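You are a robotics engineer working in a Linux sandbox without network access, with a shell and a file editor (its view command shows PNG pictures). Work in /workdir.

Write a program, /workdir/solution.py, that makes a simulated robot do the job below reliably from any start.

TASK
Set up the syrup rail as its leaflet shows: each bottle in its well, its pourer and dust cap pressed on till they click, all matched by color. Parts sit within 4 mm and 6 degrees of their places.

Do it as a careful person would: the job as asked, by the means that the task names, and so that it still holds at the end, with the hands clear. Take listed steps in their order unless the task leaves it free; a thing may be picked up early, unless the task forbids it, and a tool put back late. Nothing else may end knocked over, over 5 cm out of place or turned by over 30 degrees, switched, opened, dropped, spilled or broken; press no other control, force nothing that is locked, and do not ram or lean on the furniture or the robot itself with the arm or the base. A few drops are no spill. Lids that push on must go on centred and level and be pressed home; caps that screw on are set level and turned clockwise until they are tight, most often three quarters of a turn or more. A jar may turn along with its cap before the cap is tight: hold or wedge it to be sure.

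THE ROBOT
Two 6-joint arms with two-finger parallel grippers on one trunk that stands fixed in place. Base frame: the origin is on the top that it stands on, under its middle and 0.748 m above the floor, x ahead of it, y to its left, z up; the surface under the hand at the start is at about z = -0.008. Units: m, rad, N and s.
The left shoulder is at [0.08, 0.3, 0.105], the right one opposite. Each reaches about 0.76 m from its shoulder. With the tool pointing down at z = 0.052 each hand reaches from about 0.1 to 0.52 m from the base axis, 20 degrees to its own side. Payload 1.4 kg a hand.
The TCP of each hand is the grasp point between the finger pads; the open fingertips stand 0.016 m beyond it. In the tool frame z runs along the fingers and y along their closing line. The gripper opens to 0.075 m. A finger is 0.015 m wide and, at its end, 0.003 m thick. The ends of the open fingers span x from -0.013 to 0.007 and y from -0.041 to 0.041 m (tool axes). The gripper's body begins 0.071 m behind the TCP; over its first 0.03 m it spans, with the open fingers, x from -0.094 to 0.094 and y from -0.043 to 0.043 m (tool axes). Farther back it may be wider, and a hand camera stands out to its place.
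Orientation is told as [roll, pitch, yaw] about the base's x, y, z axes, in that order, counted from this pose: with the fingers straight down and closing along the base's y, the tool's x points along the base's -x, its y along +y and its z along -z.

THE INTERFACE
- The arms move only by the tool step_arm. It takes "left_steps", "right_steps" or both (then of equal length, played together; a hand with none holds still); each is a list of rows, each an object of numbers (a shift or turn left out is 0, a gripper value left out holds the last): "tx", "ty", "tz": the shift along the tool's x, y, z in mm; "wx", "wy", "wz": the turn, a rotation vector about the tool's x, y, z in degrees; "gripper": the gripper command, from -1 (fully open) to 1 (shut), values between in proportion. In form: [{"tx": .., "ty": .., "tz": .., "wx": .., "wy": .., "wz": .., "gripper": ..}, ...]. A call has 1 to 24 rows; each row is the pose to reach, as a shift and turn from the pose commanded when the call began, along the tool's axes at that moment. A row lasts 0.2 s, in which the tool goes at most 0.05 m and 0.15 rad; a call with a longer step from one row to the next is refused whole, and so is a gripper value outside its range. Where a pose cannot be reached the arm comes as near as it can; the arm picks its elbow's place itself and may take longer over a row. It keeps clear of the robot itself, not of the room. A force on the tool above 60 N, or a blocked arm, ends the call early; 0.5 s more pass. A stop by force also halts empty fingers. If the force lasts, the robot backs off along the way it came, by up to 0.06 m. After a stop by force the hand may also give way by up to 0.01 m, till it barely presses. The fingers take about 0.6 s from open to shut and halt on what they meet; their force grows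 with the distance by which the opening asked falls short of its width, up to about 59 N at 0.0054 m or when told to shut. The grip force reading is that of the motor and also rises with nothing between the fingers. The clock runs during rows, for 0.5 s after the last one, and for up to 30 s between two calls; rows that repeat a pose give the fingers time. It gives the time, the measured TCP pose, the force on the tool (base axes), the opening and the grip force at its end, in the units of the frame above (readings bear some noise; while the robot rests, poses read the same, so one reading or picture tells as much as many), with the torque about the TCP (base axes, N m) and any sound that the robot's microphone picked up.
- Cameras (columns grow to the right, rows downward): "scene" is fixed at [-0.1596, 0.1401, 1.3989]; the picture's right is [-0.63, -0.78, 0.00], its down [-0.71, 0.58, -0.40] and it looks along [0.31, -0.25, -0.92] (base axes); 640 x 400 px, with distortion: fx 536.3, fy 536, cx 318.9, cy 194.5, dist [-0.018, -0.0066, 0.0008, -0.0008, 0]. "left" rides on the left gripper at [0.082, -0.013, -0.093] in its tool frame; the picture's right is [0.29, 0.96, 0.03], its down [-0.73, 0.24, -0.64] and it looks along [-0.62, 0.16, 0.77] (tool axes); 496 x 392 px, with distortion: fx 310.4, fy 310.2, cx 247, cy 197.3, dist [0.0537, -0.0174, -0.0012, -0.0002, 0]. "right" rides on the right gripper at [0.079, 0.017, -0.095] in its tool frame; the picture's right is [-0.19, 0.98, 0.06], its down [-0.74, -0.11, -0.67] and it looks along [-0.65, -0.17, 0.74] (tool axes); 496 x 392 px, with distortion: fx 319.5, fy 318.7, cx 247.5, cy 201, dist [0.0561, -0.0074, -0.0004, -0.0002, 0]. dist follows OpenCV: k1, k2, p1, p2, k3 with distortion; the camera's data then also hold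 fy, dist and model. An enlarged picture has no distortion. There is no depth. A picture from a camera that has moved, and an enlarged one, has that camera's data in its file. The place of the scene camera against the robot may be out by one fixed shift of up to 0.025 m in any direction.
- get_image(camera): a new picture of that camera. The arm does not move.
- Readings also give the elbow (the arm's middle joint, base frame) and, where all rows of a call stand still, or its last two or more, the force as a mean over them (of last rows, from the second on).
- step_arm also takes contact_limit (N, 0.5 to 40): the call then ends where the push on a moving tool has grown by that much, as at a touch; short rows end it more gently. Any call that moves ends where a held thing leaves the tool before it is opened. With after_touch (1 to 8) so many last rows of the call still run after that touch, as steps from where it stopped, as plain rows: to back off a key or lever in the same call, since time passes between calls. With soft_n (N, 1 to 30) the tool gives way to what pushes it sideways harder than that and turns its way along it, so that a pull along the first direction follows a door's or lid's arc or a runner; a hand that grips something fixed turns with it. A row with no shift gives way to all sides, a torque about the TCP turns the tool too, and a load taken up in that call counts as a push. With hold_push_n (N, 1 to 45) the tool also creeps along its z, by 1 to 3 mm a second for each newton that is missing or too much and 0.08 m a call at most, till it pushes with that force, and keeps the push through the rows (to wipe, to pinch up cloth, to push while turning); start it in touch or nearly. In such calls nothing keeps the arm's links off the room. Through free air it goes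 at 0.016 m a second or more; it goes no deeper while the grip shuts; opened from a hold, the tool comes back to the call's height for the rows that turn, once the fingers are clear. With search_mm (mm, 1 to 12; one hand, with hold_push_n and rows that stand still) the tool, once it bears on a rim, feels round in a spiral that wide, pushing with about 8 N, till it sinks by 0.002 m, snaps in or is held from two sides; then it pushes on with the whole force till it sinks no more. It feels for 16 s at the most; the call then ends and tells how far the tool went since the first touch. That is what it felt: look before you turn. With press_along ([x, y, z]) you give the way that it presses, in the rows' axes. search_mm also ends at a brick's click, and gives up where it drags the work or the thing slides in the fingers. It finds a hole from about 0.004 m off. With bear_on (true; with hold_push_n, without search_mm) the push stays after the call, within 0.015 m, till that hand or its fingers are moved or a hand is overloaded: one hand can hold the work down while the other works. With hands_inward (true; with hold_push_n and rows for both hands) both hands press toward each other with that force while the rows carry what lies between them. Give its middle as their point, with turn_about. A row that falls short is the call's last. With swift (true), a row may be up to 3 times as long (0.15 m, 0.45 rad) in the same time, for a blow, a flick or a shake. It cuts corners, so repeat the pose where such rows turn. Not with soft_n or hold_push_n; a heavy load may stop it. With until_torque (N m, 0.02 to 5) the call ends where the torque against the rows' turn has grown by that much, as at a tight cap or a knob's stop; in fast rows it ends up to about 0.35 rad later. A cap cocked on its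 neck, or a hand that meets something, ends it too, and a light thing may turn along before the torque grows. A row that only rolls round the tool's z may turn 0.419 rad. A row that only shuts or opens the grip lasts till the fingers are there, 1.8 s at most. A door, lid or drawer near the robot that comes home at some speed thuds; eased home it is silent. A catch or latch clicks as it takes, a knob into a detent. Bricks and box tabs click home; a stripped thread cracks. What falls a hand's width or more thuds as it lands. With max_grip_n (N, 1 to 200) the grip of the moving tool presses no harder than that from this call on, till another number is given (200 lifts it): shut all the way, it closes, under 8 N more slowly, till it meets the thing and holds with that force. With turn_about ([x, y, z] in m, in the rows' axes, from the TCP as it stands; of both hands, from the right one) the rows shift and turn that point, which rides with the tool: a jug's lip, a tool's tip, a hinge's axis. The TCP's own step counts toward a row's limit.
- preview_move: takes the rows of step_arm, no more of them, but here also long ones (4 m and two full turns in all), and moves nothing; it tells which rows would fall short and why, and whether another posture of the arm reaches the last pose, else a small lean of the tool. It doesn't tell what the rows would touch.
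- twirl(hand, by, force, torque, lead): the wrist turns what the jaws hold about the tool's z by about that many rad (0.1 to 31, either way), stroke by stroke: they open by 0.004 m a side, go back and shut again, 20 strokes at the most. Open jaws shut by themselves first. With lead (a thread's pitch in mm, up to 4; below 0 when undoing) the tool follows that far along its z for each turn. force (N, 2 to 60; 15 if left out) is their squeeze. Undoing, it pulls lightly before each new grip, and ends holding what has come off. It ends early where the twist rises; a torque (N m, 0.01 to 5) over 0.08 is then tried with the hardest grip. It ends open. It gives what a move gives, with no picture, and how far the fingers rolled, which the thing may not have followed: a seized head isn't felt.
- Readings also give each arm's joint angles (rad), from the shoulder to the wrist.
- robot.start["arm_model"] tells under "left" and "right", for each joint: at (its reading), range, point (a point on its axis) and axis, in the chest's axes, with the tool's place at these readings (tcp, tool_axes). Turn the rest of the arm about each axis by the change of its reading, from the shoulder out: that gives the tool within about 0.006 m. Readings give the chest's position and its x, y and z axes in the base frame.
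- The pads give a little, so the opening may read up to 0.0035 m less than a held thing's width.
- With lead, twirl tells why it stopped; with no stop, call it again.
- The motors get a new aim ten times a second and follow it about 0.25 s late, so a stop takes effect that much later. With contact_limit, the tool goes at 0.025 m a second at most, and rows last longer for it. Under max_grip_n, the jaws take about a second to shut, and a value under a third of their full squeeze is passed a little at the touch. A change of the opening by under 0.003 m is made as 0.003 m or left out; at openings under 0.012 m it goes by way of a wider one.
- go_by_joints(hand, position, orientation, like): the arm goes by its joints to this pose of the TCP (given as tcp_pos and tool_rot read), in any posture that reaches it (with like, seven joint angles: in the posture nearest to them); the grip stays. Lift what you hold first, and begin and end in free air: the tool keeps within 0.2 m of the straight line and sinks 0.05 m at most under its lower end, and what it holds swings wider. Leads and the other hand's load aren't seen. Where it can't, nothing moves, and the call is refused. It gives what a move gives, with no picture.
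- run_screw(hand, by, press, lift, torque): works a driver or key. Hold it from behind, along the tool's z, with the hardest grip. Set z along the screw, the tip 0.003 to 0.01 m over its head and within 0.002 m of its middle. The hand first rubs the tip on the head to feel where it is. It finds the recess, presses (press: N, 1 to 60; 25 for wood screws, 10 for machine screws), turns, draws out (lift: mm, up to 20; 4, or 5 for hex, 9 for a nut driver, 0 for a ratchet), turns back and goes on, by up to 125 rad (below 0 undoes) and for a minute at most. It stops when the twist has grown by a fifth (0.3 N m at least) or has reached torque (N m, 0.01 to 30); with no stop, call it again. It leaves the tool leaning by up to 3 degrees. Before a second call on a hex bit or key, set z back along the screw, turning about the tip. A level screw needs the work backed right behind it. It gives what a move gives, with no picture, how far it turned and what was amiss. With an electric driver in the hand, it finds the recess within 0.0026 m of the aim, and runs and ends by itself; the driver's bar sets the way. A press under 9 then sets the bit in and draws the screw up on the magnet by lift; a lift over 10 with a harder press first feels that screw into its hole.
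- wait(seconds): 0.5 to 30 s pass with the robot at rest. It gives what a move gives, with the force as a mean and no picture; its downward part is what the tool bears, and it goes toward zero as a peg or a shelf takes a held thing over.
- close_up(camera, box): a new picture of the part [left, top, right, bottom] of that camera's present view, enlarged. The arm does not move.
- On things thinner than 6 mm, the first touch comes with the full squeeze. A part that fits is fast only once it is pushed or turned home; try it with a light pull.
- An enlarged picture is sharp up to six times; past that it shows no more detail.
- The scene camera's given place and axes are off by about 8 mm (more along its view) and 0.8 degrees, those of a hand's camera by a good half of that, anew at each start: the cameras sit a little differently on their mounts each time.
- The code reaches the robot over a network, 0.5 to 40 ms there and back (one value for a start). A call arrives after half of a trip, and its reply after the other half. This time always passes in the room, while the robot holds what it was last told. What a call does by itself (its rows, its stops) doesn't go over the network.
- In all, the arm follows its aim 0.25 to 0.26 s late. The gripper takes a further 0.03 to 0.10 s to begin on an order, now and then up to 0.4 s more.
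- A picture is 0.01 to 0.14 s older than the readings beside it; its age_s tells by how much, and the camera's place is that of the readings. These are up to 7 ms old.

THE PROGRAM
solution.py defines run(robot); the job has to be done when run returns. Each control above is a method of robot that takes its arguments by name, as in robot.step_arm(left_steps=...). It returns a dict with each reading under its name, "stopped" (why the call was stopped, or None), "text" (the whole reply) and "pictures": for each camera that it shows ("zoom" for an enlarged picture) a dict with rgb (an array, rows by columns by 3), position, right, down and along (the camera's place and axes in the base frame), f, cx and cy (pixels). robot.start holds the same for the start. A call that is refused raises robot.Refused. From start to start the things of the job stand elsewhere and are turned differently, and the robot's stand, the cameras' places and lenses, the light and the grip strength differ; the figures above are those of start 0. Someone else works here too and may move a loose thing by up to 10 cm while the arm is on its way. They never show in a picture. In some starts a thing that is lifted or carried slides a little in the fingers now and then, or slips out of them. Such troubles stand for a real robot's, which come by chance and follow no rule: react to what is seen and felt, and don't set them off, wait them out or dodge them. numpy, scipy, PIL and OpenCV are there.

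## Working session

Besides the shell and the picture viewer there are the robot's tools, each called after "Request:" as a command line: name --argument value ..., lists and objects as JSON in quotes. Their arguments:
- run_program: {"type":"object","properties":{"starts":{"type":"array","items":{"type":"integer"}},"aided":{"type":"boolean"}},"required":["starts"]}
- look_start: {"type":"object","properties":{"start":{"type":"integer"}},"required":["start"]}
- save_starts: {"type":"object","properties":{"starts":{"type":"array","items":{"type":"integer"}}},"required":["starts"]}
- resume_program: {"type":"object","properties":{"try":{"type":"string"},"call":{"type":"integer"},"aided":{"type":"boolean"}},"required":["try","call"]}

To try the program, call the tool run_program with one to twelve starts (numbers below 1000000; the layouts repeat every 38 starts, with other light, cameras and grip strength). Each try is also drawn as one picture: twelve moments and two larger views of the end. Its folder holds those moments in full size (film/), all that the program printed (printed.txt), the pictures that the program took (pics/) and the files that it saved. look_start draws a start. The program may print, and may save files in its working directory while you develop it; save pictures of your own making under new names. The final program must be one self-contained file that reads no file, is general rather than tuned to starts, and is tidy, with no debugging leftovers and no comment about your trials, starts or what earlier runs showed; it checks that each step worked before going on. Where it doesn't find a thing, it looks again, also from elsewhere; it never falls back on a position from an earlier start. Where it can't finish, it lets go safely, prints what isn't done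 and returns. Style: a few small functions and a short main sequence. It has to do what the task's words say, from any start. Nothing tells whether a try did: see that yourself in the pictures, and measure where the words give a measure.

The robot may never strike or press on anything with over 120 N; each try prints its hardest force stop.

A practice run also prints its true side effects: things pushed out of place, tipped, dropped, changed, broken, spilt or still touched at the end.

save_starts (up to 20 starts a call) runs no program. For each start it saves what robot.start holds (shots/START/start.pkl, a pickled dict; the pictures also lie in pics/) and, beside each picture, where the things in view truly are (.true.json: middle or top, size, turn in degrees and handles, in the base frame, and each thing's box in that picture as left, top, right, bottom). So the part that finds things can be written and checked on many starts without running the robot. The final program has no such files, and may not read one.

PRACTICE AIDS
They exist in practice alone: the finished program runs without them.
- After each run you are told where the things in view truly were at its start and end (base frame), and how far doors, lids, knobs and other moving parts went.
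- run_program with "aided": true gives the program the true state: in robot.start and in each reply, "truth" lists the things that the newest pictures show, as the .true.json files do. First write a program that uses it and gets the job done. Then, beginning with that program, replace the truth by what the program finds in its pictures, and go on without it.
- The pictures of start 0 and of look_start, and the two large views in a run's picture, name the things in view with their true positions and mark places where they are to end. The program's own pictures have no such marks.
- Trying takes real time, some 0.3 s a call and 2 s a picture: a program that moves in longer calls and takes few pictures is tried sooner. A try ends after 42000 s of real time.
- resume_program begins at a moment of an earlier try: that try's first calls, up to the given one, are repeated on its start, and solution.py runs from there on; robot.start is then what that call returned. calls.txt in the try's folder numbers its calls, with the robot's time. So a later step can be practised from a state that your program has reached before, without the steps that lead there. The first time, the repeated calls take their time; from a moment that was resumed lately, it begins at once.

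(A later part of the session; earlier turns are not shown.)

View /workdir/tmp/e3058.png

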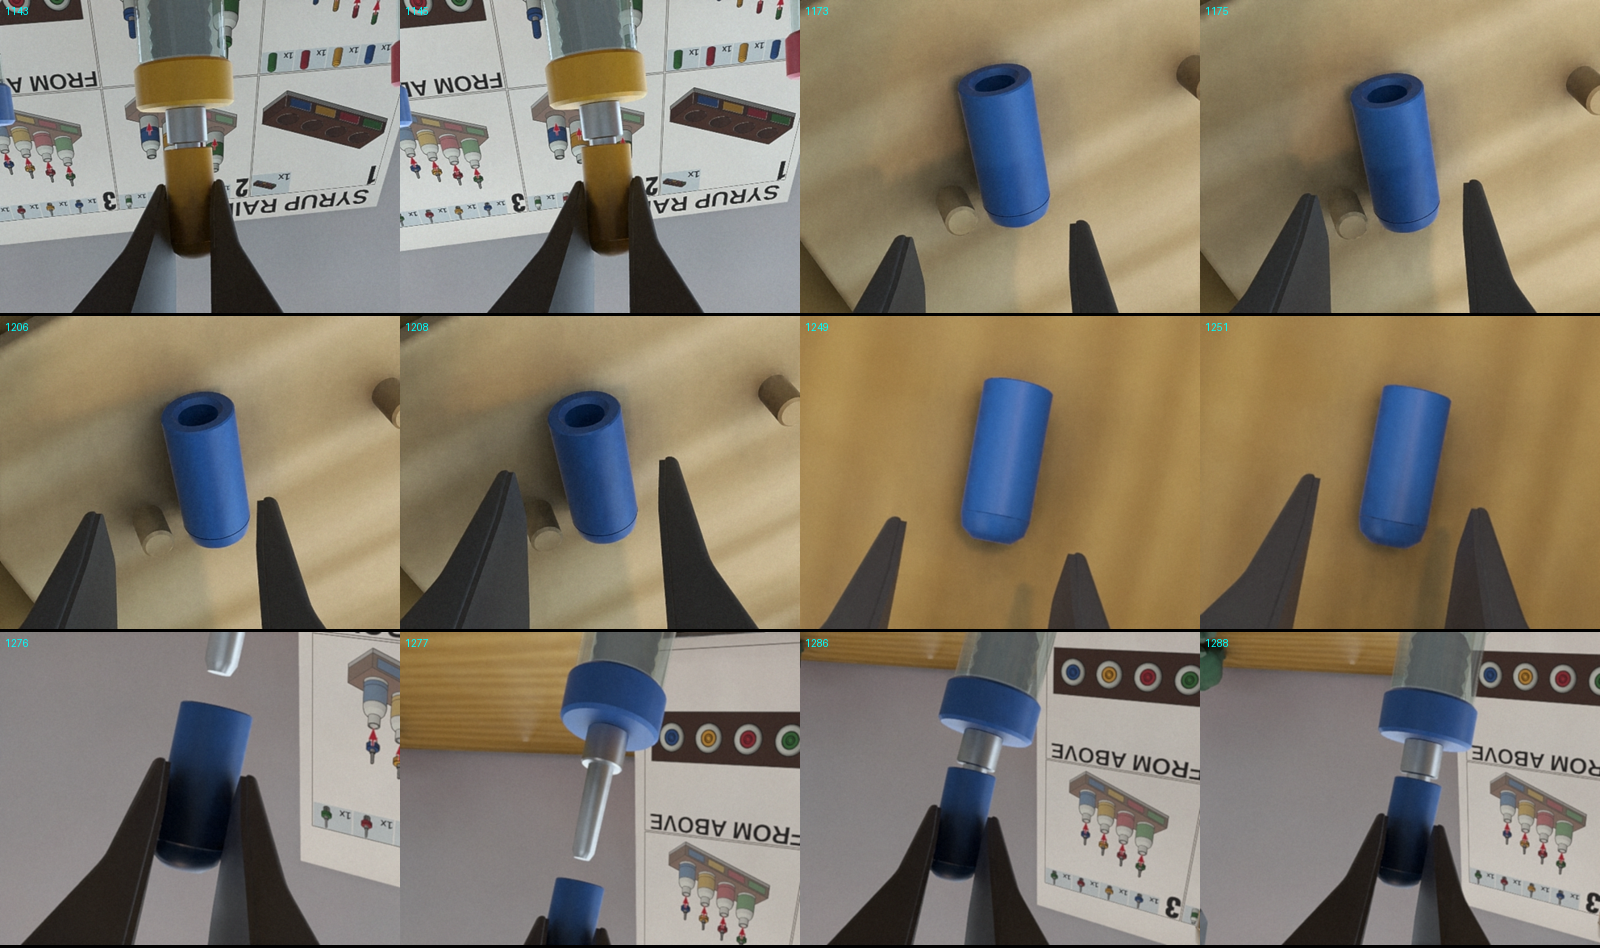

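View /workdir/tmp/e3056.png

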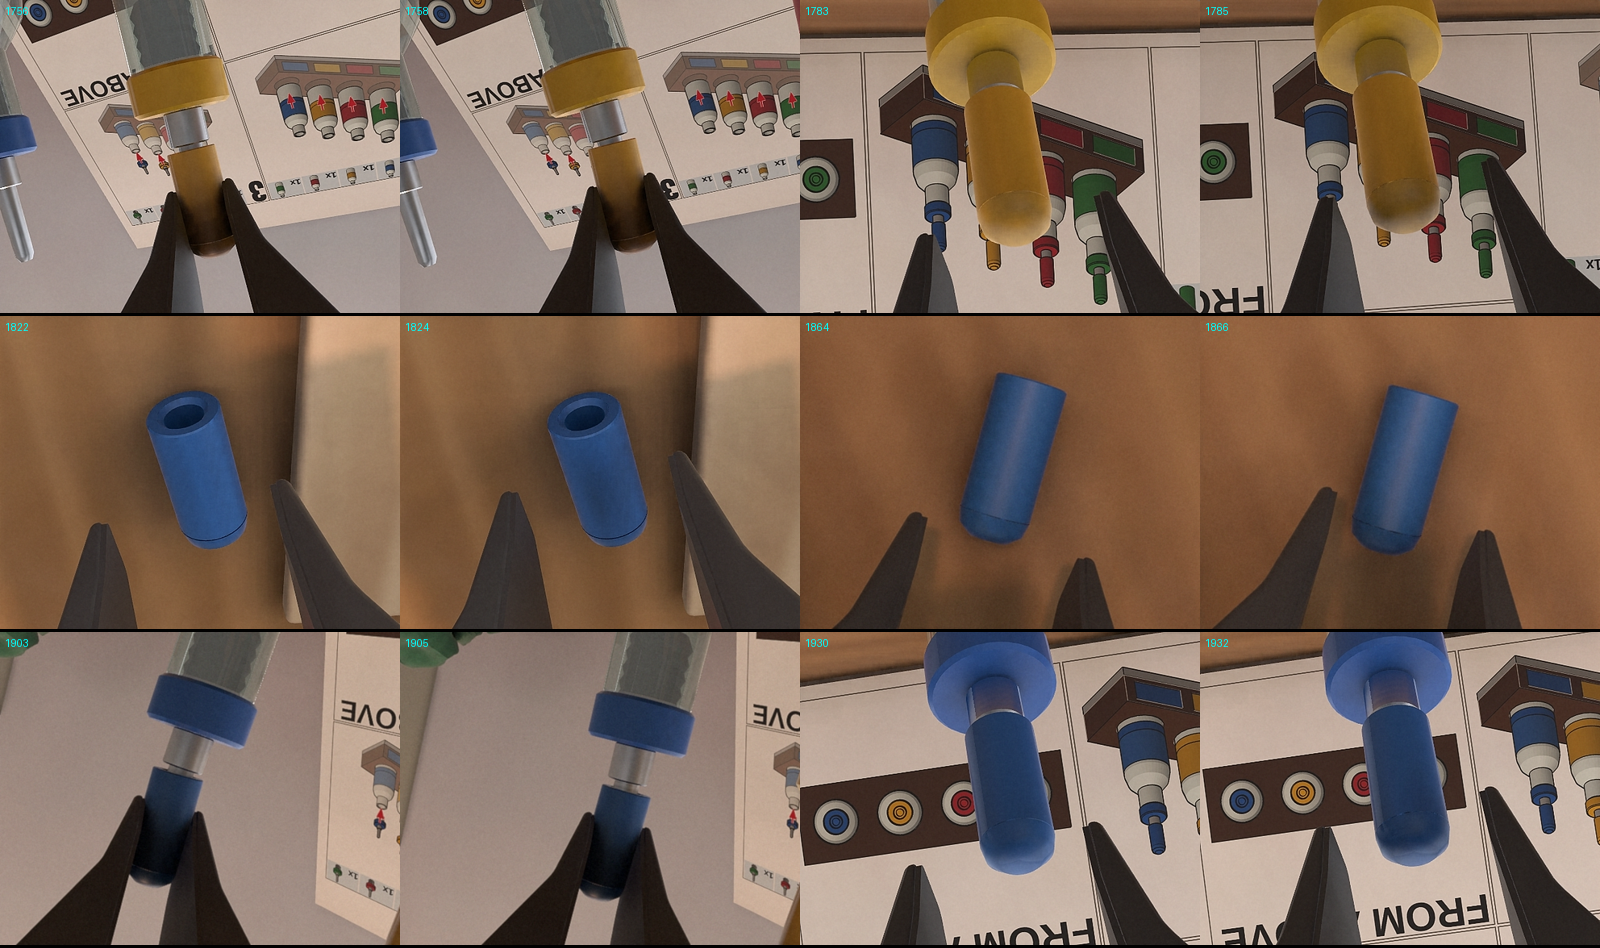

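```bash
cd /workdir && grep -n "^def stand_clear" -A16 final_053.py; cat > tmp/inspect.py.txt <<'EOF'
def show(r):
    for t in r.get("truth") or []:
        print("  ", t)

def run(robot):
    for k in ("left", "right"):
        print(k, robot.start[k + "_tcp_pos"], robot.start[k + "_tool_rot"])
    for hand, pos, rot in (("left", [0.42, 0.36, 0.30], [0, -0.6, 0]), ("right", [0.05, -0.66, 0.30], [0, -0.6, -1.6])):
        try:
            r = robot.go_by_joints(hand=hand, position=pos, orientation=rot)
            print(hand, r["stopped"], r[hand + "_tcp_pos"])
        except robot.Refused as e:
            print(hand, "refused", e)
    robot.get_image(camera="scene")
EOF
cp tmp/inspect.py.txt solution.py
```

```text
1218:def stand_clear(room):
1219-    """Swing both hands out to the sides."""
1220-    room.work_with(None)
1221-    for arm in room.arms.values():
1222-        arm.go(PARK - [0.7, 0, 0, 0, 0, 0])
1223-
1224-
1225-def leaflet_views(arm, sheet, count):
1226-    """Pictures of the leaflet from postures that differ as much as they can."""
1227-    q, ways, _ = map(np.concatenate, zip(*(arm.viewpoints(sheet[None, :3, 3], 0.22, 0.55) for _ in range(3))))
1228-    q = q[np.argsort(-unit(ways) @ sheet[:3, 2])[:max(count, (unit(ways) @ sheet[:3, 2] > 0.6).sum())]]
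1229-    chosen = [0]
1230-    while len(chosen) < count:
1231-        chosen.append(np.argmax(np.linalg.norm((q[:, None] - q[chosen]) * [1, 1, 1, 1, 1, 0.5], axis=-1).min(1)))
1232-    return tour(arm, q[chosen])
1233-
1234-
```

Request:
resume_program --try "053_start3058" --call 1235

```text
start 3058: the program ran to its end; ended at 1655 s after 3 calls; force stops 0; side effects: none; picture: runs/054_start3058/film.png
truly, at the start (base frame, m): syrup rail middle [0.261, -0.15, 0.017], turned -94.0 degrees; mint bottle middle [0.375, 0.038, 0.069], turned -36.0 degrees; grenadine bottle middle [0.441, 0.145, 0.069], turned 92.0 degrees; honey bottle middle [0.236, 0.073, 0.061], turned 64.0 degrees; curacao bottle middle [0.345, 0.161, 0.069], turned 147.0 degrees; green pourer middle [0.424, -0.625, 0.009], turned 101.0 degrees; green dust cap middle [0.165, -0.381, 0.002], turned 123.0 degrees; red pourer middle [0.381, -0.379, 0.009], turned 92.0 degrees; red dust cap middle [0.149, -0.588, 0.003], turned -109.0 degrees; yellow pourer middle [0.251, -0.557, 0.037], turned -131.0 degrees; yellow dust cap middle [0.23, -0.329, 0.01], turned 38.0 degrees; blue pourer middle [0.252, -0.439, 0.017], turned 4.0 degrees; blue dust cap middle [0.167, -0.492, 0.01], turned 139.0 degrees; syrup rail leaflet middle [0.554, -0.234, 0.124], turned -104.0 degrees; syrup bottle board middle [0.385, 0.105, 0.003], turned -99.0 degrees; pourer board middle [0.251, -0.459, 0.009], turned -120.0 degrees
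truly, at the end (base frame, m): syrup rail middle [0.261, -0.15, 0.017], turned -94.0 degrees; mint bottle middle [0.269, -0.048, 0.073], turned -83.0 degrees; grenadine bottle middle [0.264, -0.116, 0.073], turned 107.0 degrees; honey bottle middle [0.259, -0.184, 0.073], turned 132.0 degrees; curacao bottle middle [0.253, -0.252, 0.073], turned 175.0 degrees; green pourer middle [0.269, -0.048, 0.153], turned 98.0 degrees; green dust cap middle [0.269, -0.048, 0.176], turned 174.0 degrees; red pourer middle [0.264, -0.116, 0.153], turned -169.0 degrees; red dust cap middle [0.264, -0.116, 0.176], turned -149.0 degrees; yellow pourer middle [0.259, -0.184, 0.153], turned -163.0 degrees; yellow dust cap middle [0.259, -0.184, 0.176], turned 167.0 degrees; folded green t-shirt middle [-0.02, -0.762, 0.024]; folded green t-shirt middle [-0.014, -0.756, 0.005]; syrup bottle board middle [0.382, 0.103, 0.003], turned -99.0 degrees; pourer board middle [0.257, -0.455, 0.009], turned -121.0 degrees; green t-shirt middle [0.332, -0.863, 0.037], its own corners (two of the hem, then the upper outer ends) [[0.21, -0.791, -0.003], [0.337, -0.846, -0.003], [0.232, -0.919, -0.002], [0.282, -0.771, -0.003]], the middle of its top edge [0.467, -0.903, 0.005], 13% lying open
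left [0.1599, 0.5365, 0.2797] [0.075, -0.948, 1.087]
right [0.1354, -0.5212, 0.2559] [-0.035, -0.839, -1.229]
left None [0.4273, 0.3625, 0.2998]
right None [0.0499, -0.6654, 0.2995]
```

Request:
resume_program --try "053_start3056" --call 1877

```text
start 3056: the program ran to its end; ended at 2930 s after 3 calls; force stops 0; side effects: none; picture: runs/055_start3056/film.png
truly, at the start (base frame, m): syrup rail middle [0.28, -0.149, 0.018], turned -89.0 degrees; mint bottle middle [0.443, 0.027, 0.059], turned -91.0 degrees; grenadine bottle middle [0.113, 0.166, 0.018], turned -88.0 degrees; honey bottle middle [0.237, 0.072, 0.071], turned -100.0 degrees; curacao bottle middle [0.285, 0.31, 0.018], turned -172.0 degrees; green pourer middle [0.324, -0.49, 0.037], turned -158.0 degrees; green dust cap middle [0.289, -0.405, 0.011], turned -121.0 degrees; red pourer middle [0.378, -0.344, 0.017], turned -170.0 degrees; red dust cap middle [0.178, -0.575, 0.003], turned -24.0 degrees; yellow pourer middle [0.378, -0.551, 0.017], turned 164.0 degrees; blue pourer middle [0.389, -0.429, 0.017], turned 32.0 degrees; syrup rail leaflet middle [0.539, -0.16, 0.128], turned -90.0 degrees; pourer board middle [0.302, -0.452, 0.01], turned -96.0 degrees; syrup bottle board middle [0.29, 0.118, 0.004], turned -94.0 degrees
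truly, at the end (base frame, m): syrup rail middle [0.308, -0.162, 0.018], turned -90.0 degrees; mint bottle middle [0.307, -0.057, 0.075], turned -133.0 degrees; grenadine bottle middle [0.309, -0.127, 0.075], turned 8.0 degrees; honey bottle middle [0.309, -0.197, 0.075], turned -172.0 degrees; curacao bottle middle [0.307, -0.266, 0.075], turned -32.0 degrees; green pourer middle [0.307, -0.057, 0.157], turned -68.0 degrees; green dust cap middle [0.307, -0.057, 0.18], turned 153.0 degrees; red pourer middle [0.309, -0.127, 0.157], turned -78.0 degrees; red dust cap middle [0.309, -0.127, 0.18], turned 171.0 degrees; yellow pourer middle [0.309, -0.197, 0.157], turned 146.0 degrees; yellow dust cap middle [0.309, -0.197, 0.18], turned -179.0 degrees; blue pourer middle [0.307, -0.266, 0.157], turned 36.0 degrees; blue dust cap middle [0.307, -0.266, 0.18], turned 85.0 degrees; folded green t-shirt middle [0.105, -0.788, 0.024]; folded green t-shirt middle [0.111, -0.782, 0.005]; syrup bottle board middle [0.289, 0.118, 0.004], turned -94.0 degrees
left [0.1616, 0.529, 0.2685] [-0.033, -0.919, 1.169]
right [0.1345, -0.5172, 0.2552] [-0.031, -0.829, -1.252]
left None [0.4267, 0.3623, 0.3007]
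right None [0.0496, -0.6653, 0.2985]
```

```bash
cd /workdir && cp final_053.py solution.py && cmp solution.py runs/053_start3056/solution.py && echo restored; python - <<'EOF'
from PIL import Image, ImageDraw
import glob
fs=sorted(glob.glob('runs/053_start3056/film/*.png'))[:9]
M=Image.new('RGB',(1620,1215))
for i,f in enumerate(fs):
    im=Image.open(f).convert('RGB'); s=im.size[0]/640
    t=im.crop([int(v*s) for v in (240,150,420,285)]).resize((540,405),Image.LANCZOS)
    ImageDraw.Draw(t).text((5,5),f.split('/')[-1],fill='cyan')
    M.paste(t,(540*(i%3),405*(i//3)))
M.save('tmp/r3056.png')
EOF
ls runs/053_start3056/pics/*scene.png | sed 's/.*\///' | sort -n | tr '\n' ' '
```

```text
restored
000_scene.png 
```

View /workdir/tmp/r3056.png

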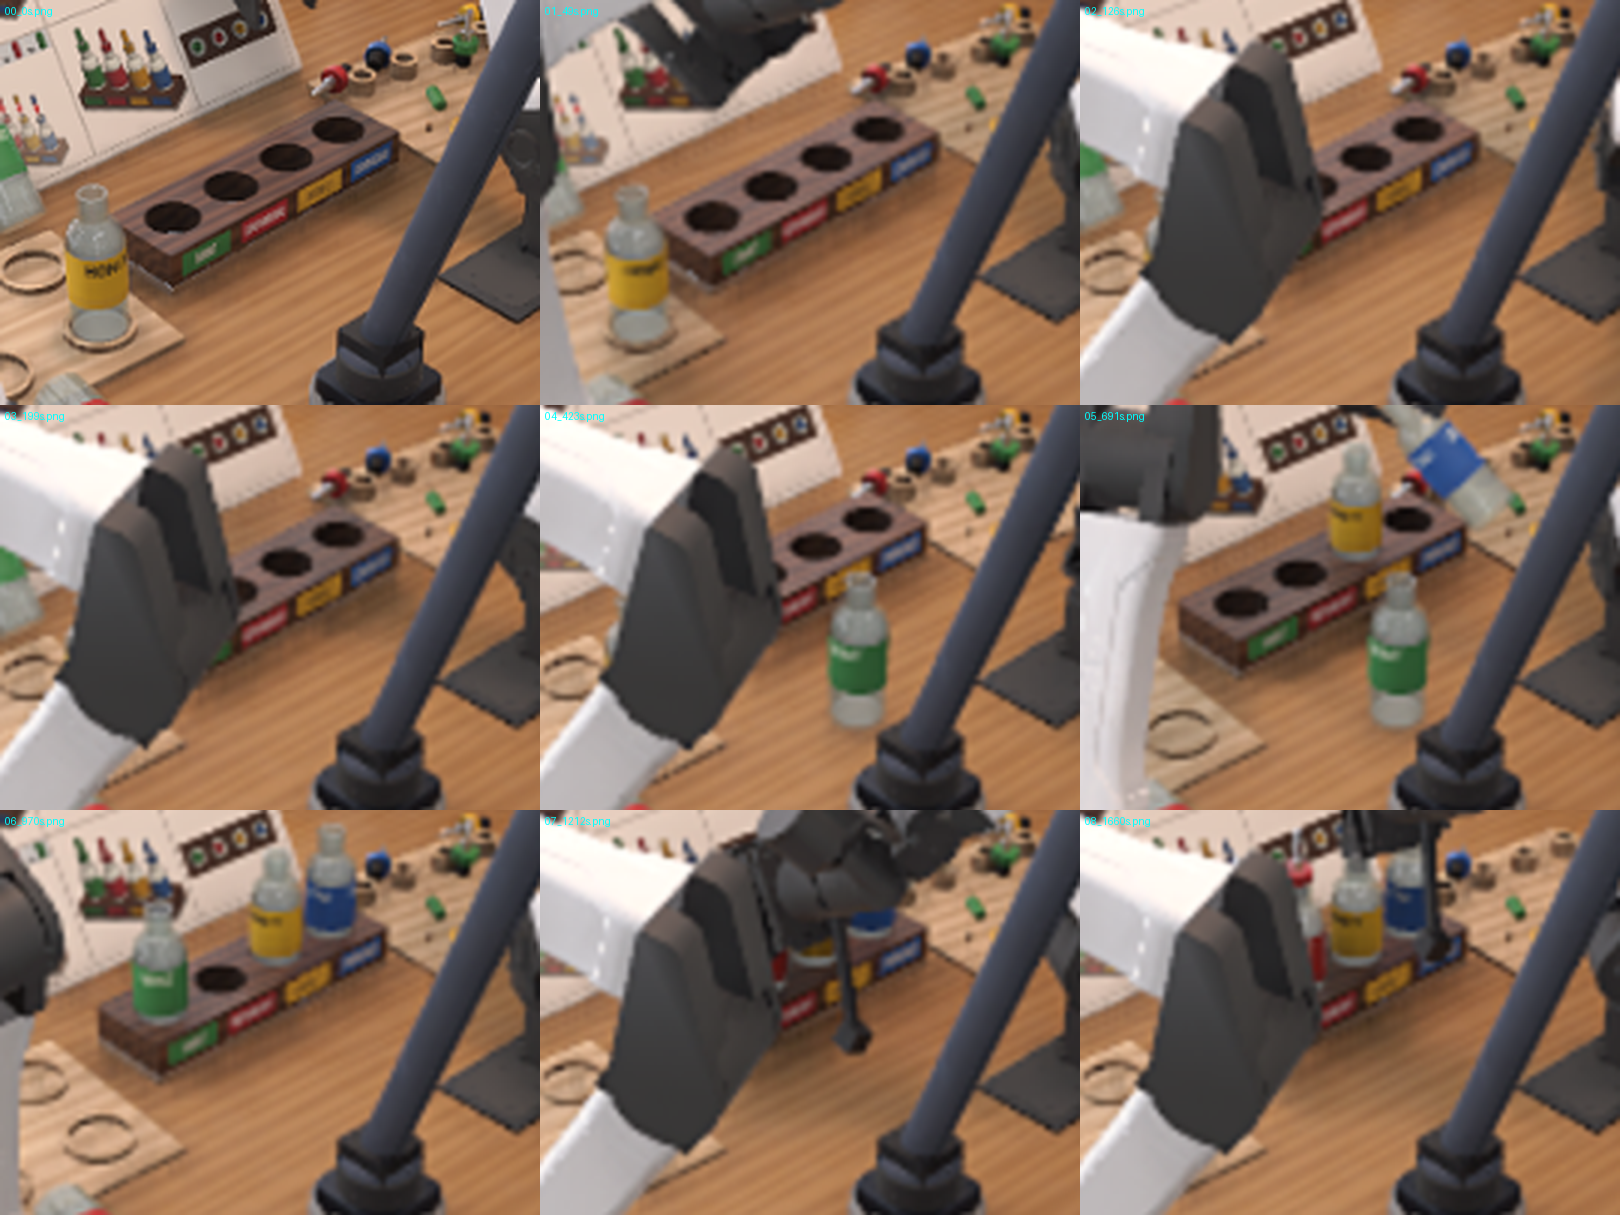

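```bash
cd /workdir && for d in runs/053_start*; do cmp -s solution.py $d/solution.py && echo "$d same, printed lines: $(wc -l < $d/printed.txt)"; done; python -m py_compile solution.py && echo compiles; wc -l solution.py; grep -nE "^(import|from) " solution.py; grep -nE "open\(|truth|pickle|imwrite|imread|\.save\(|np\.load" solution.py; grep -n "print(" solution.py
```

```text
runs/053_start3044 same, printed lines: 0
runs/053_start3045 same, printed lines: 0
runs/053_start3049 same, printed lines: 0
runs/053_start3056 same, printed lines: 0
runs/053_start3057 same, printed lines: 0
runs/053_start3058 same, printed lines: 0
runs/053_start3059 same, printed lines: 0
runs/053_start3063 same, printed lines: 0
runs/053_start3068 same, printed lines: 0
runs/053_start3074 same, printed lines: 0
runs/053_start3076 same, printed lines: 0
runs/053_start3077 same, printed lines: 0
compiles
1974 solution.py
7:import contextlib
8:import copy
9:import itertools
10:from collections import namedtuple
12:import cv2
13:import numpy as np
14:from scipy.sparse.csgraph import dijkstra
15:from scipy.spatial import ConvexHull
16:from scipy.spatial.transform import Rotation as Rot
1971:        print("Not finished:", trouble)
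1974:            print(f"Not finished: the {colour} {kind} is not home.")
```

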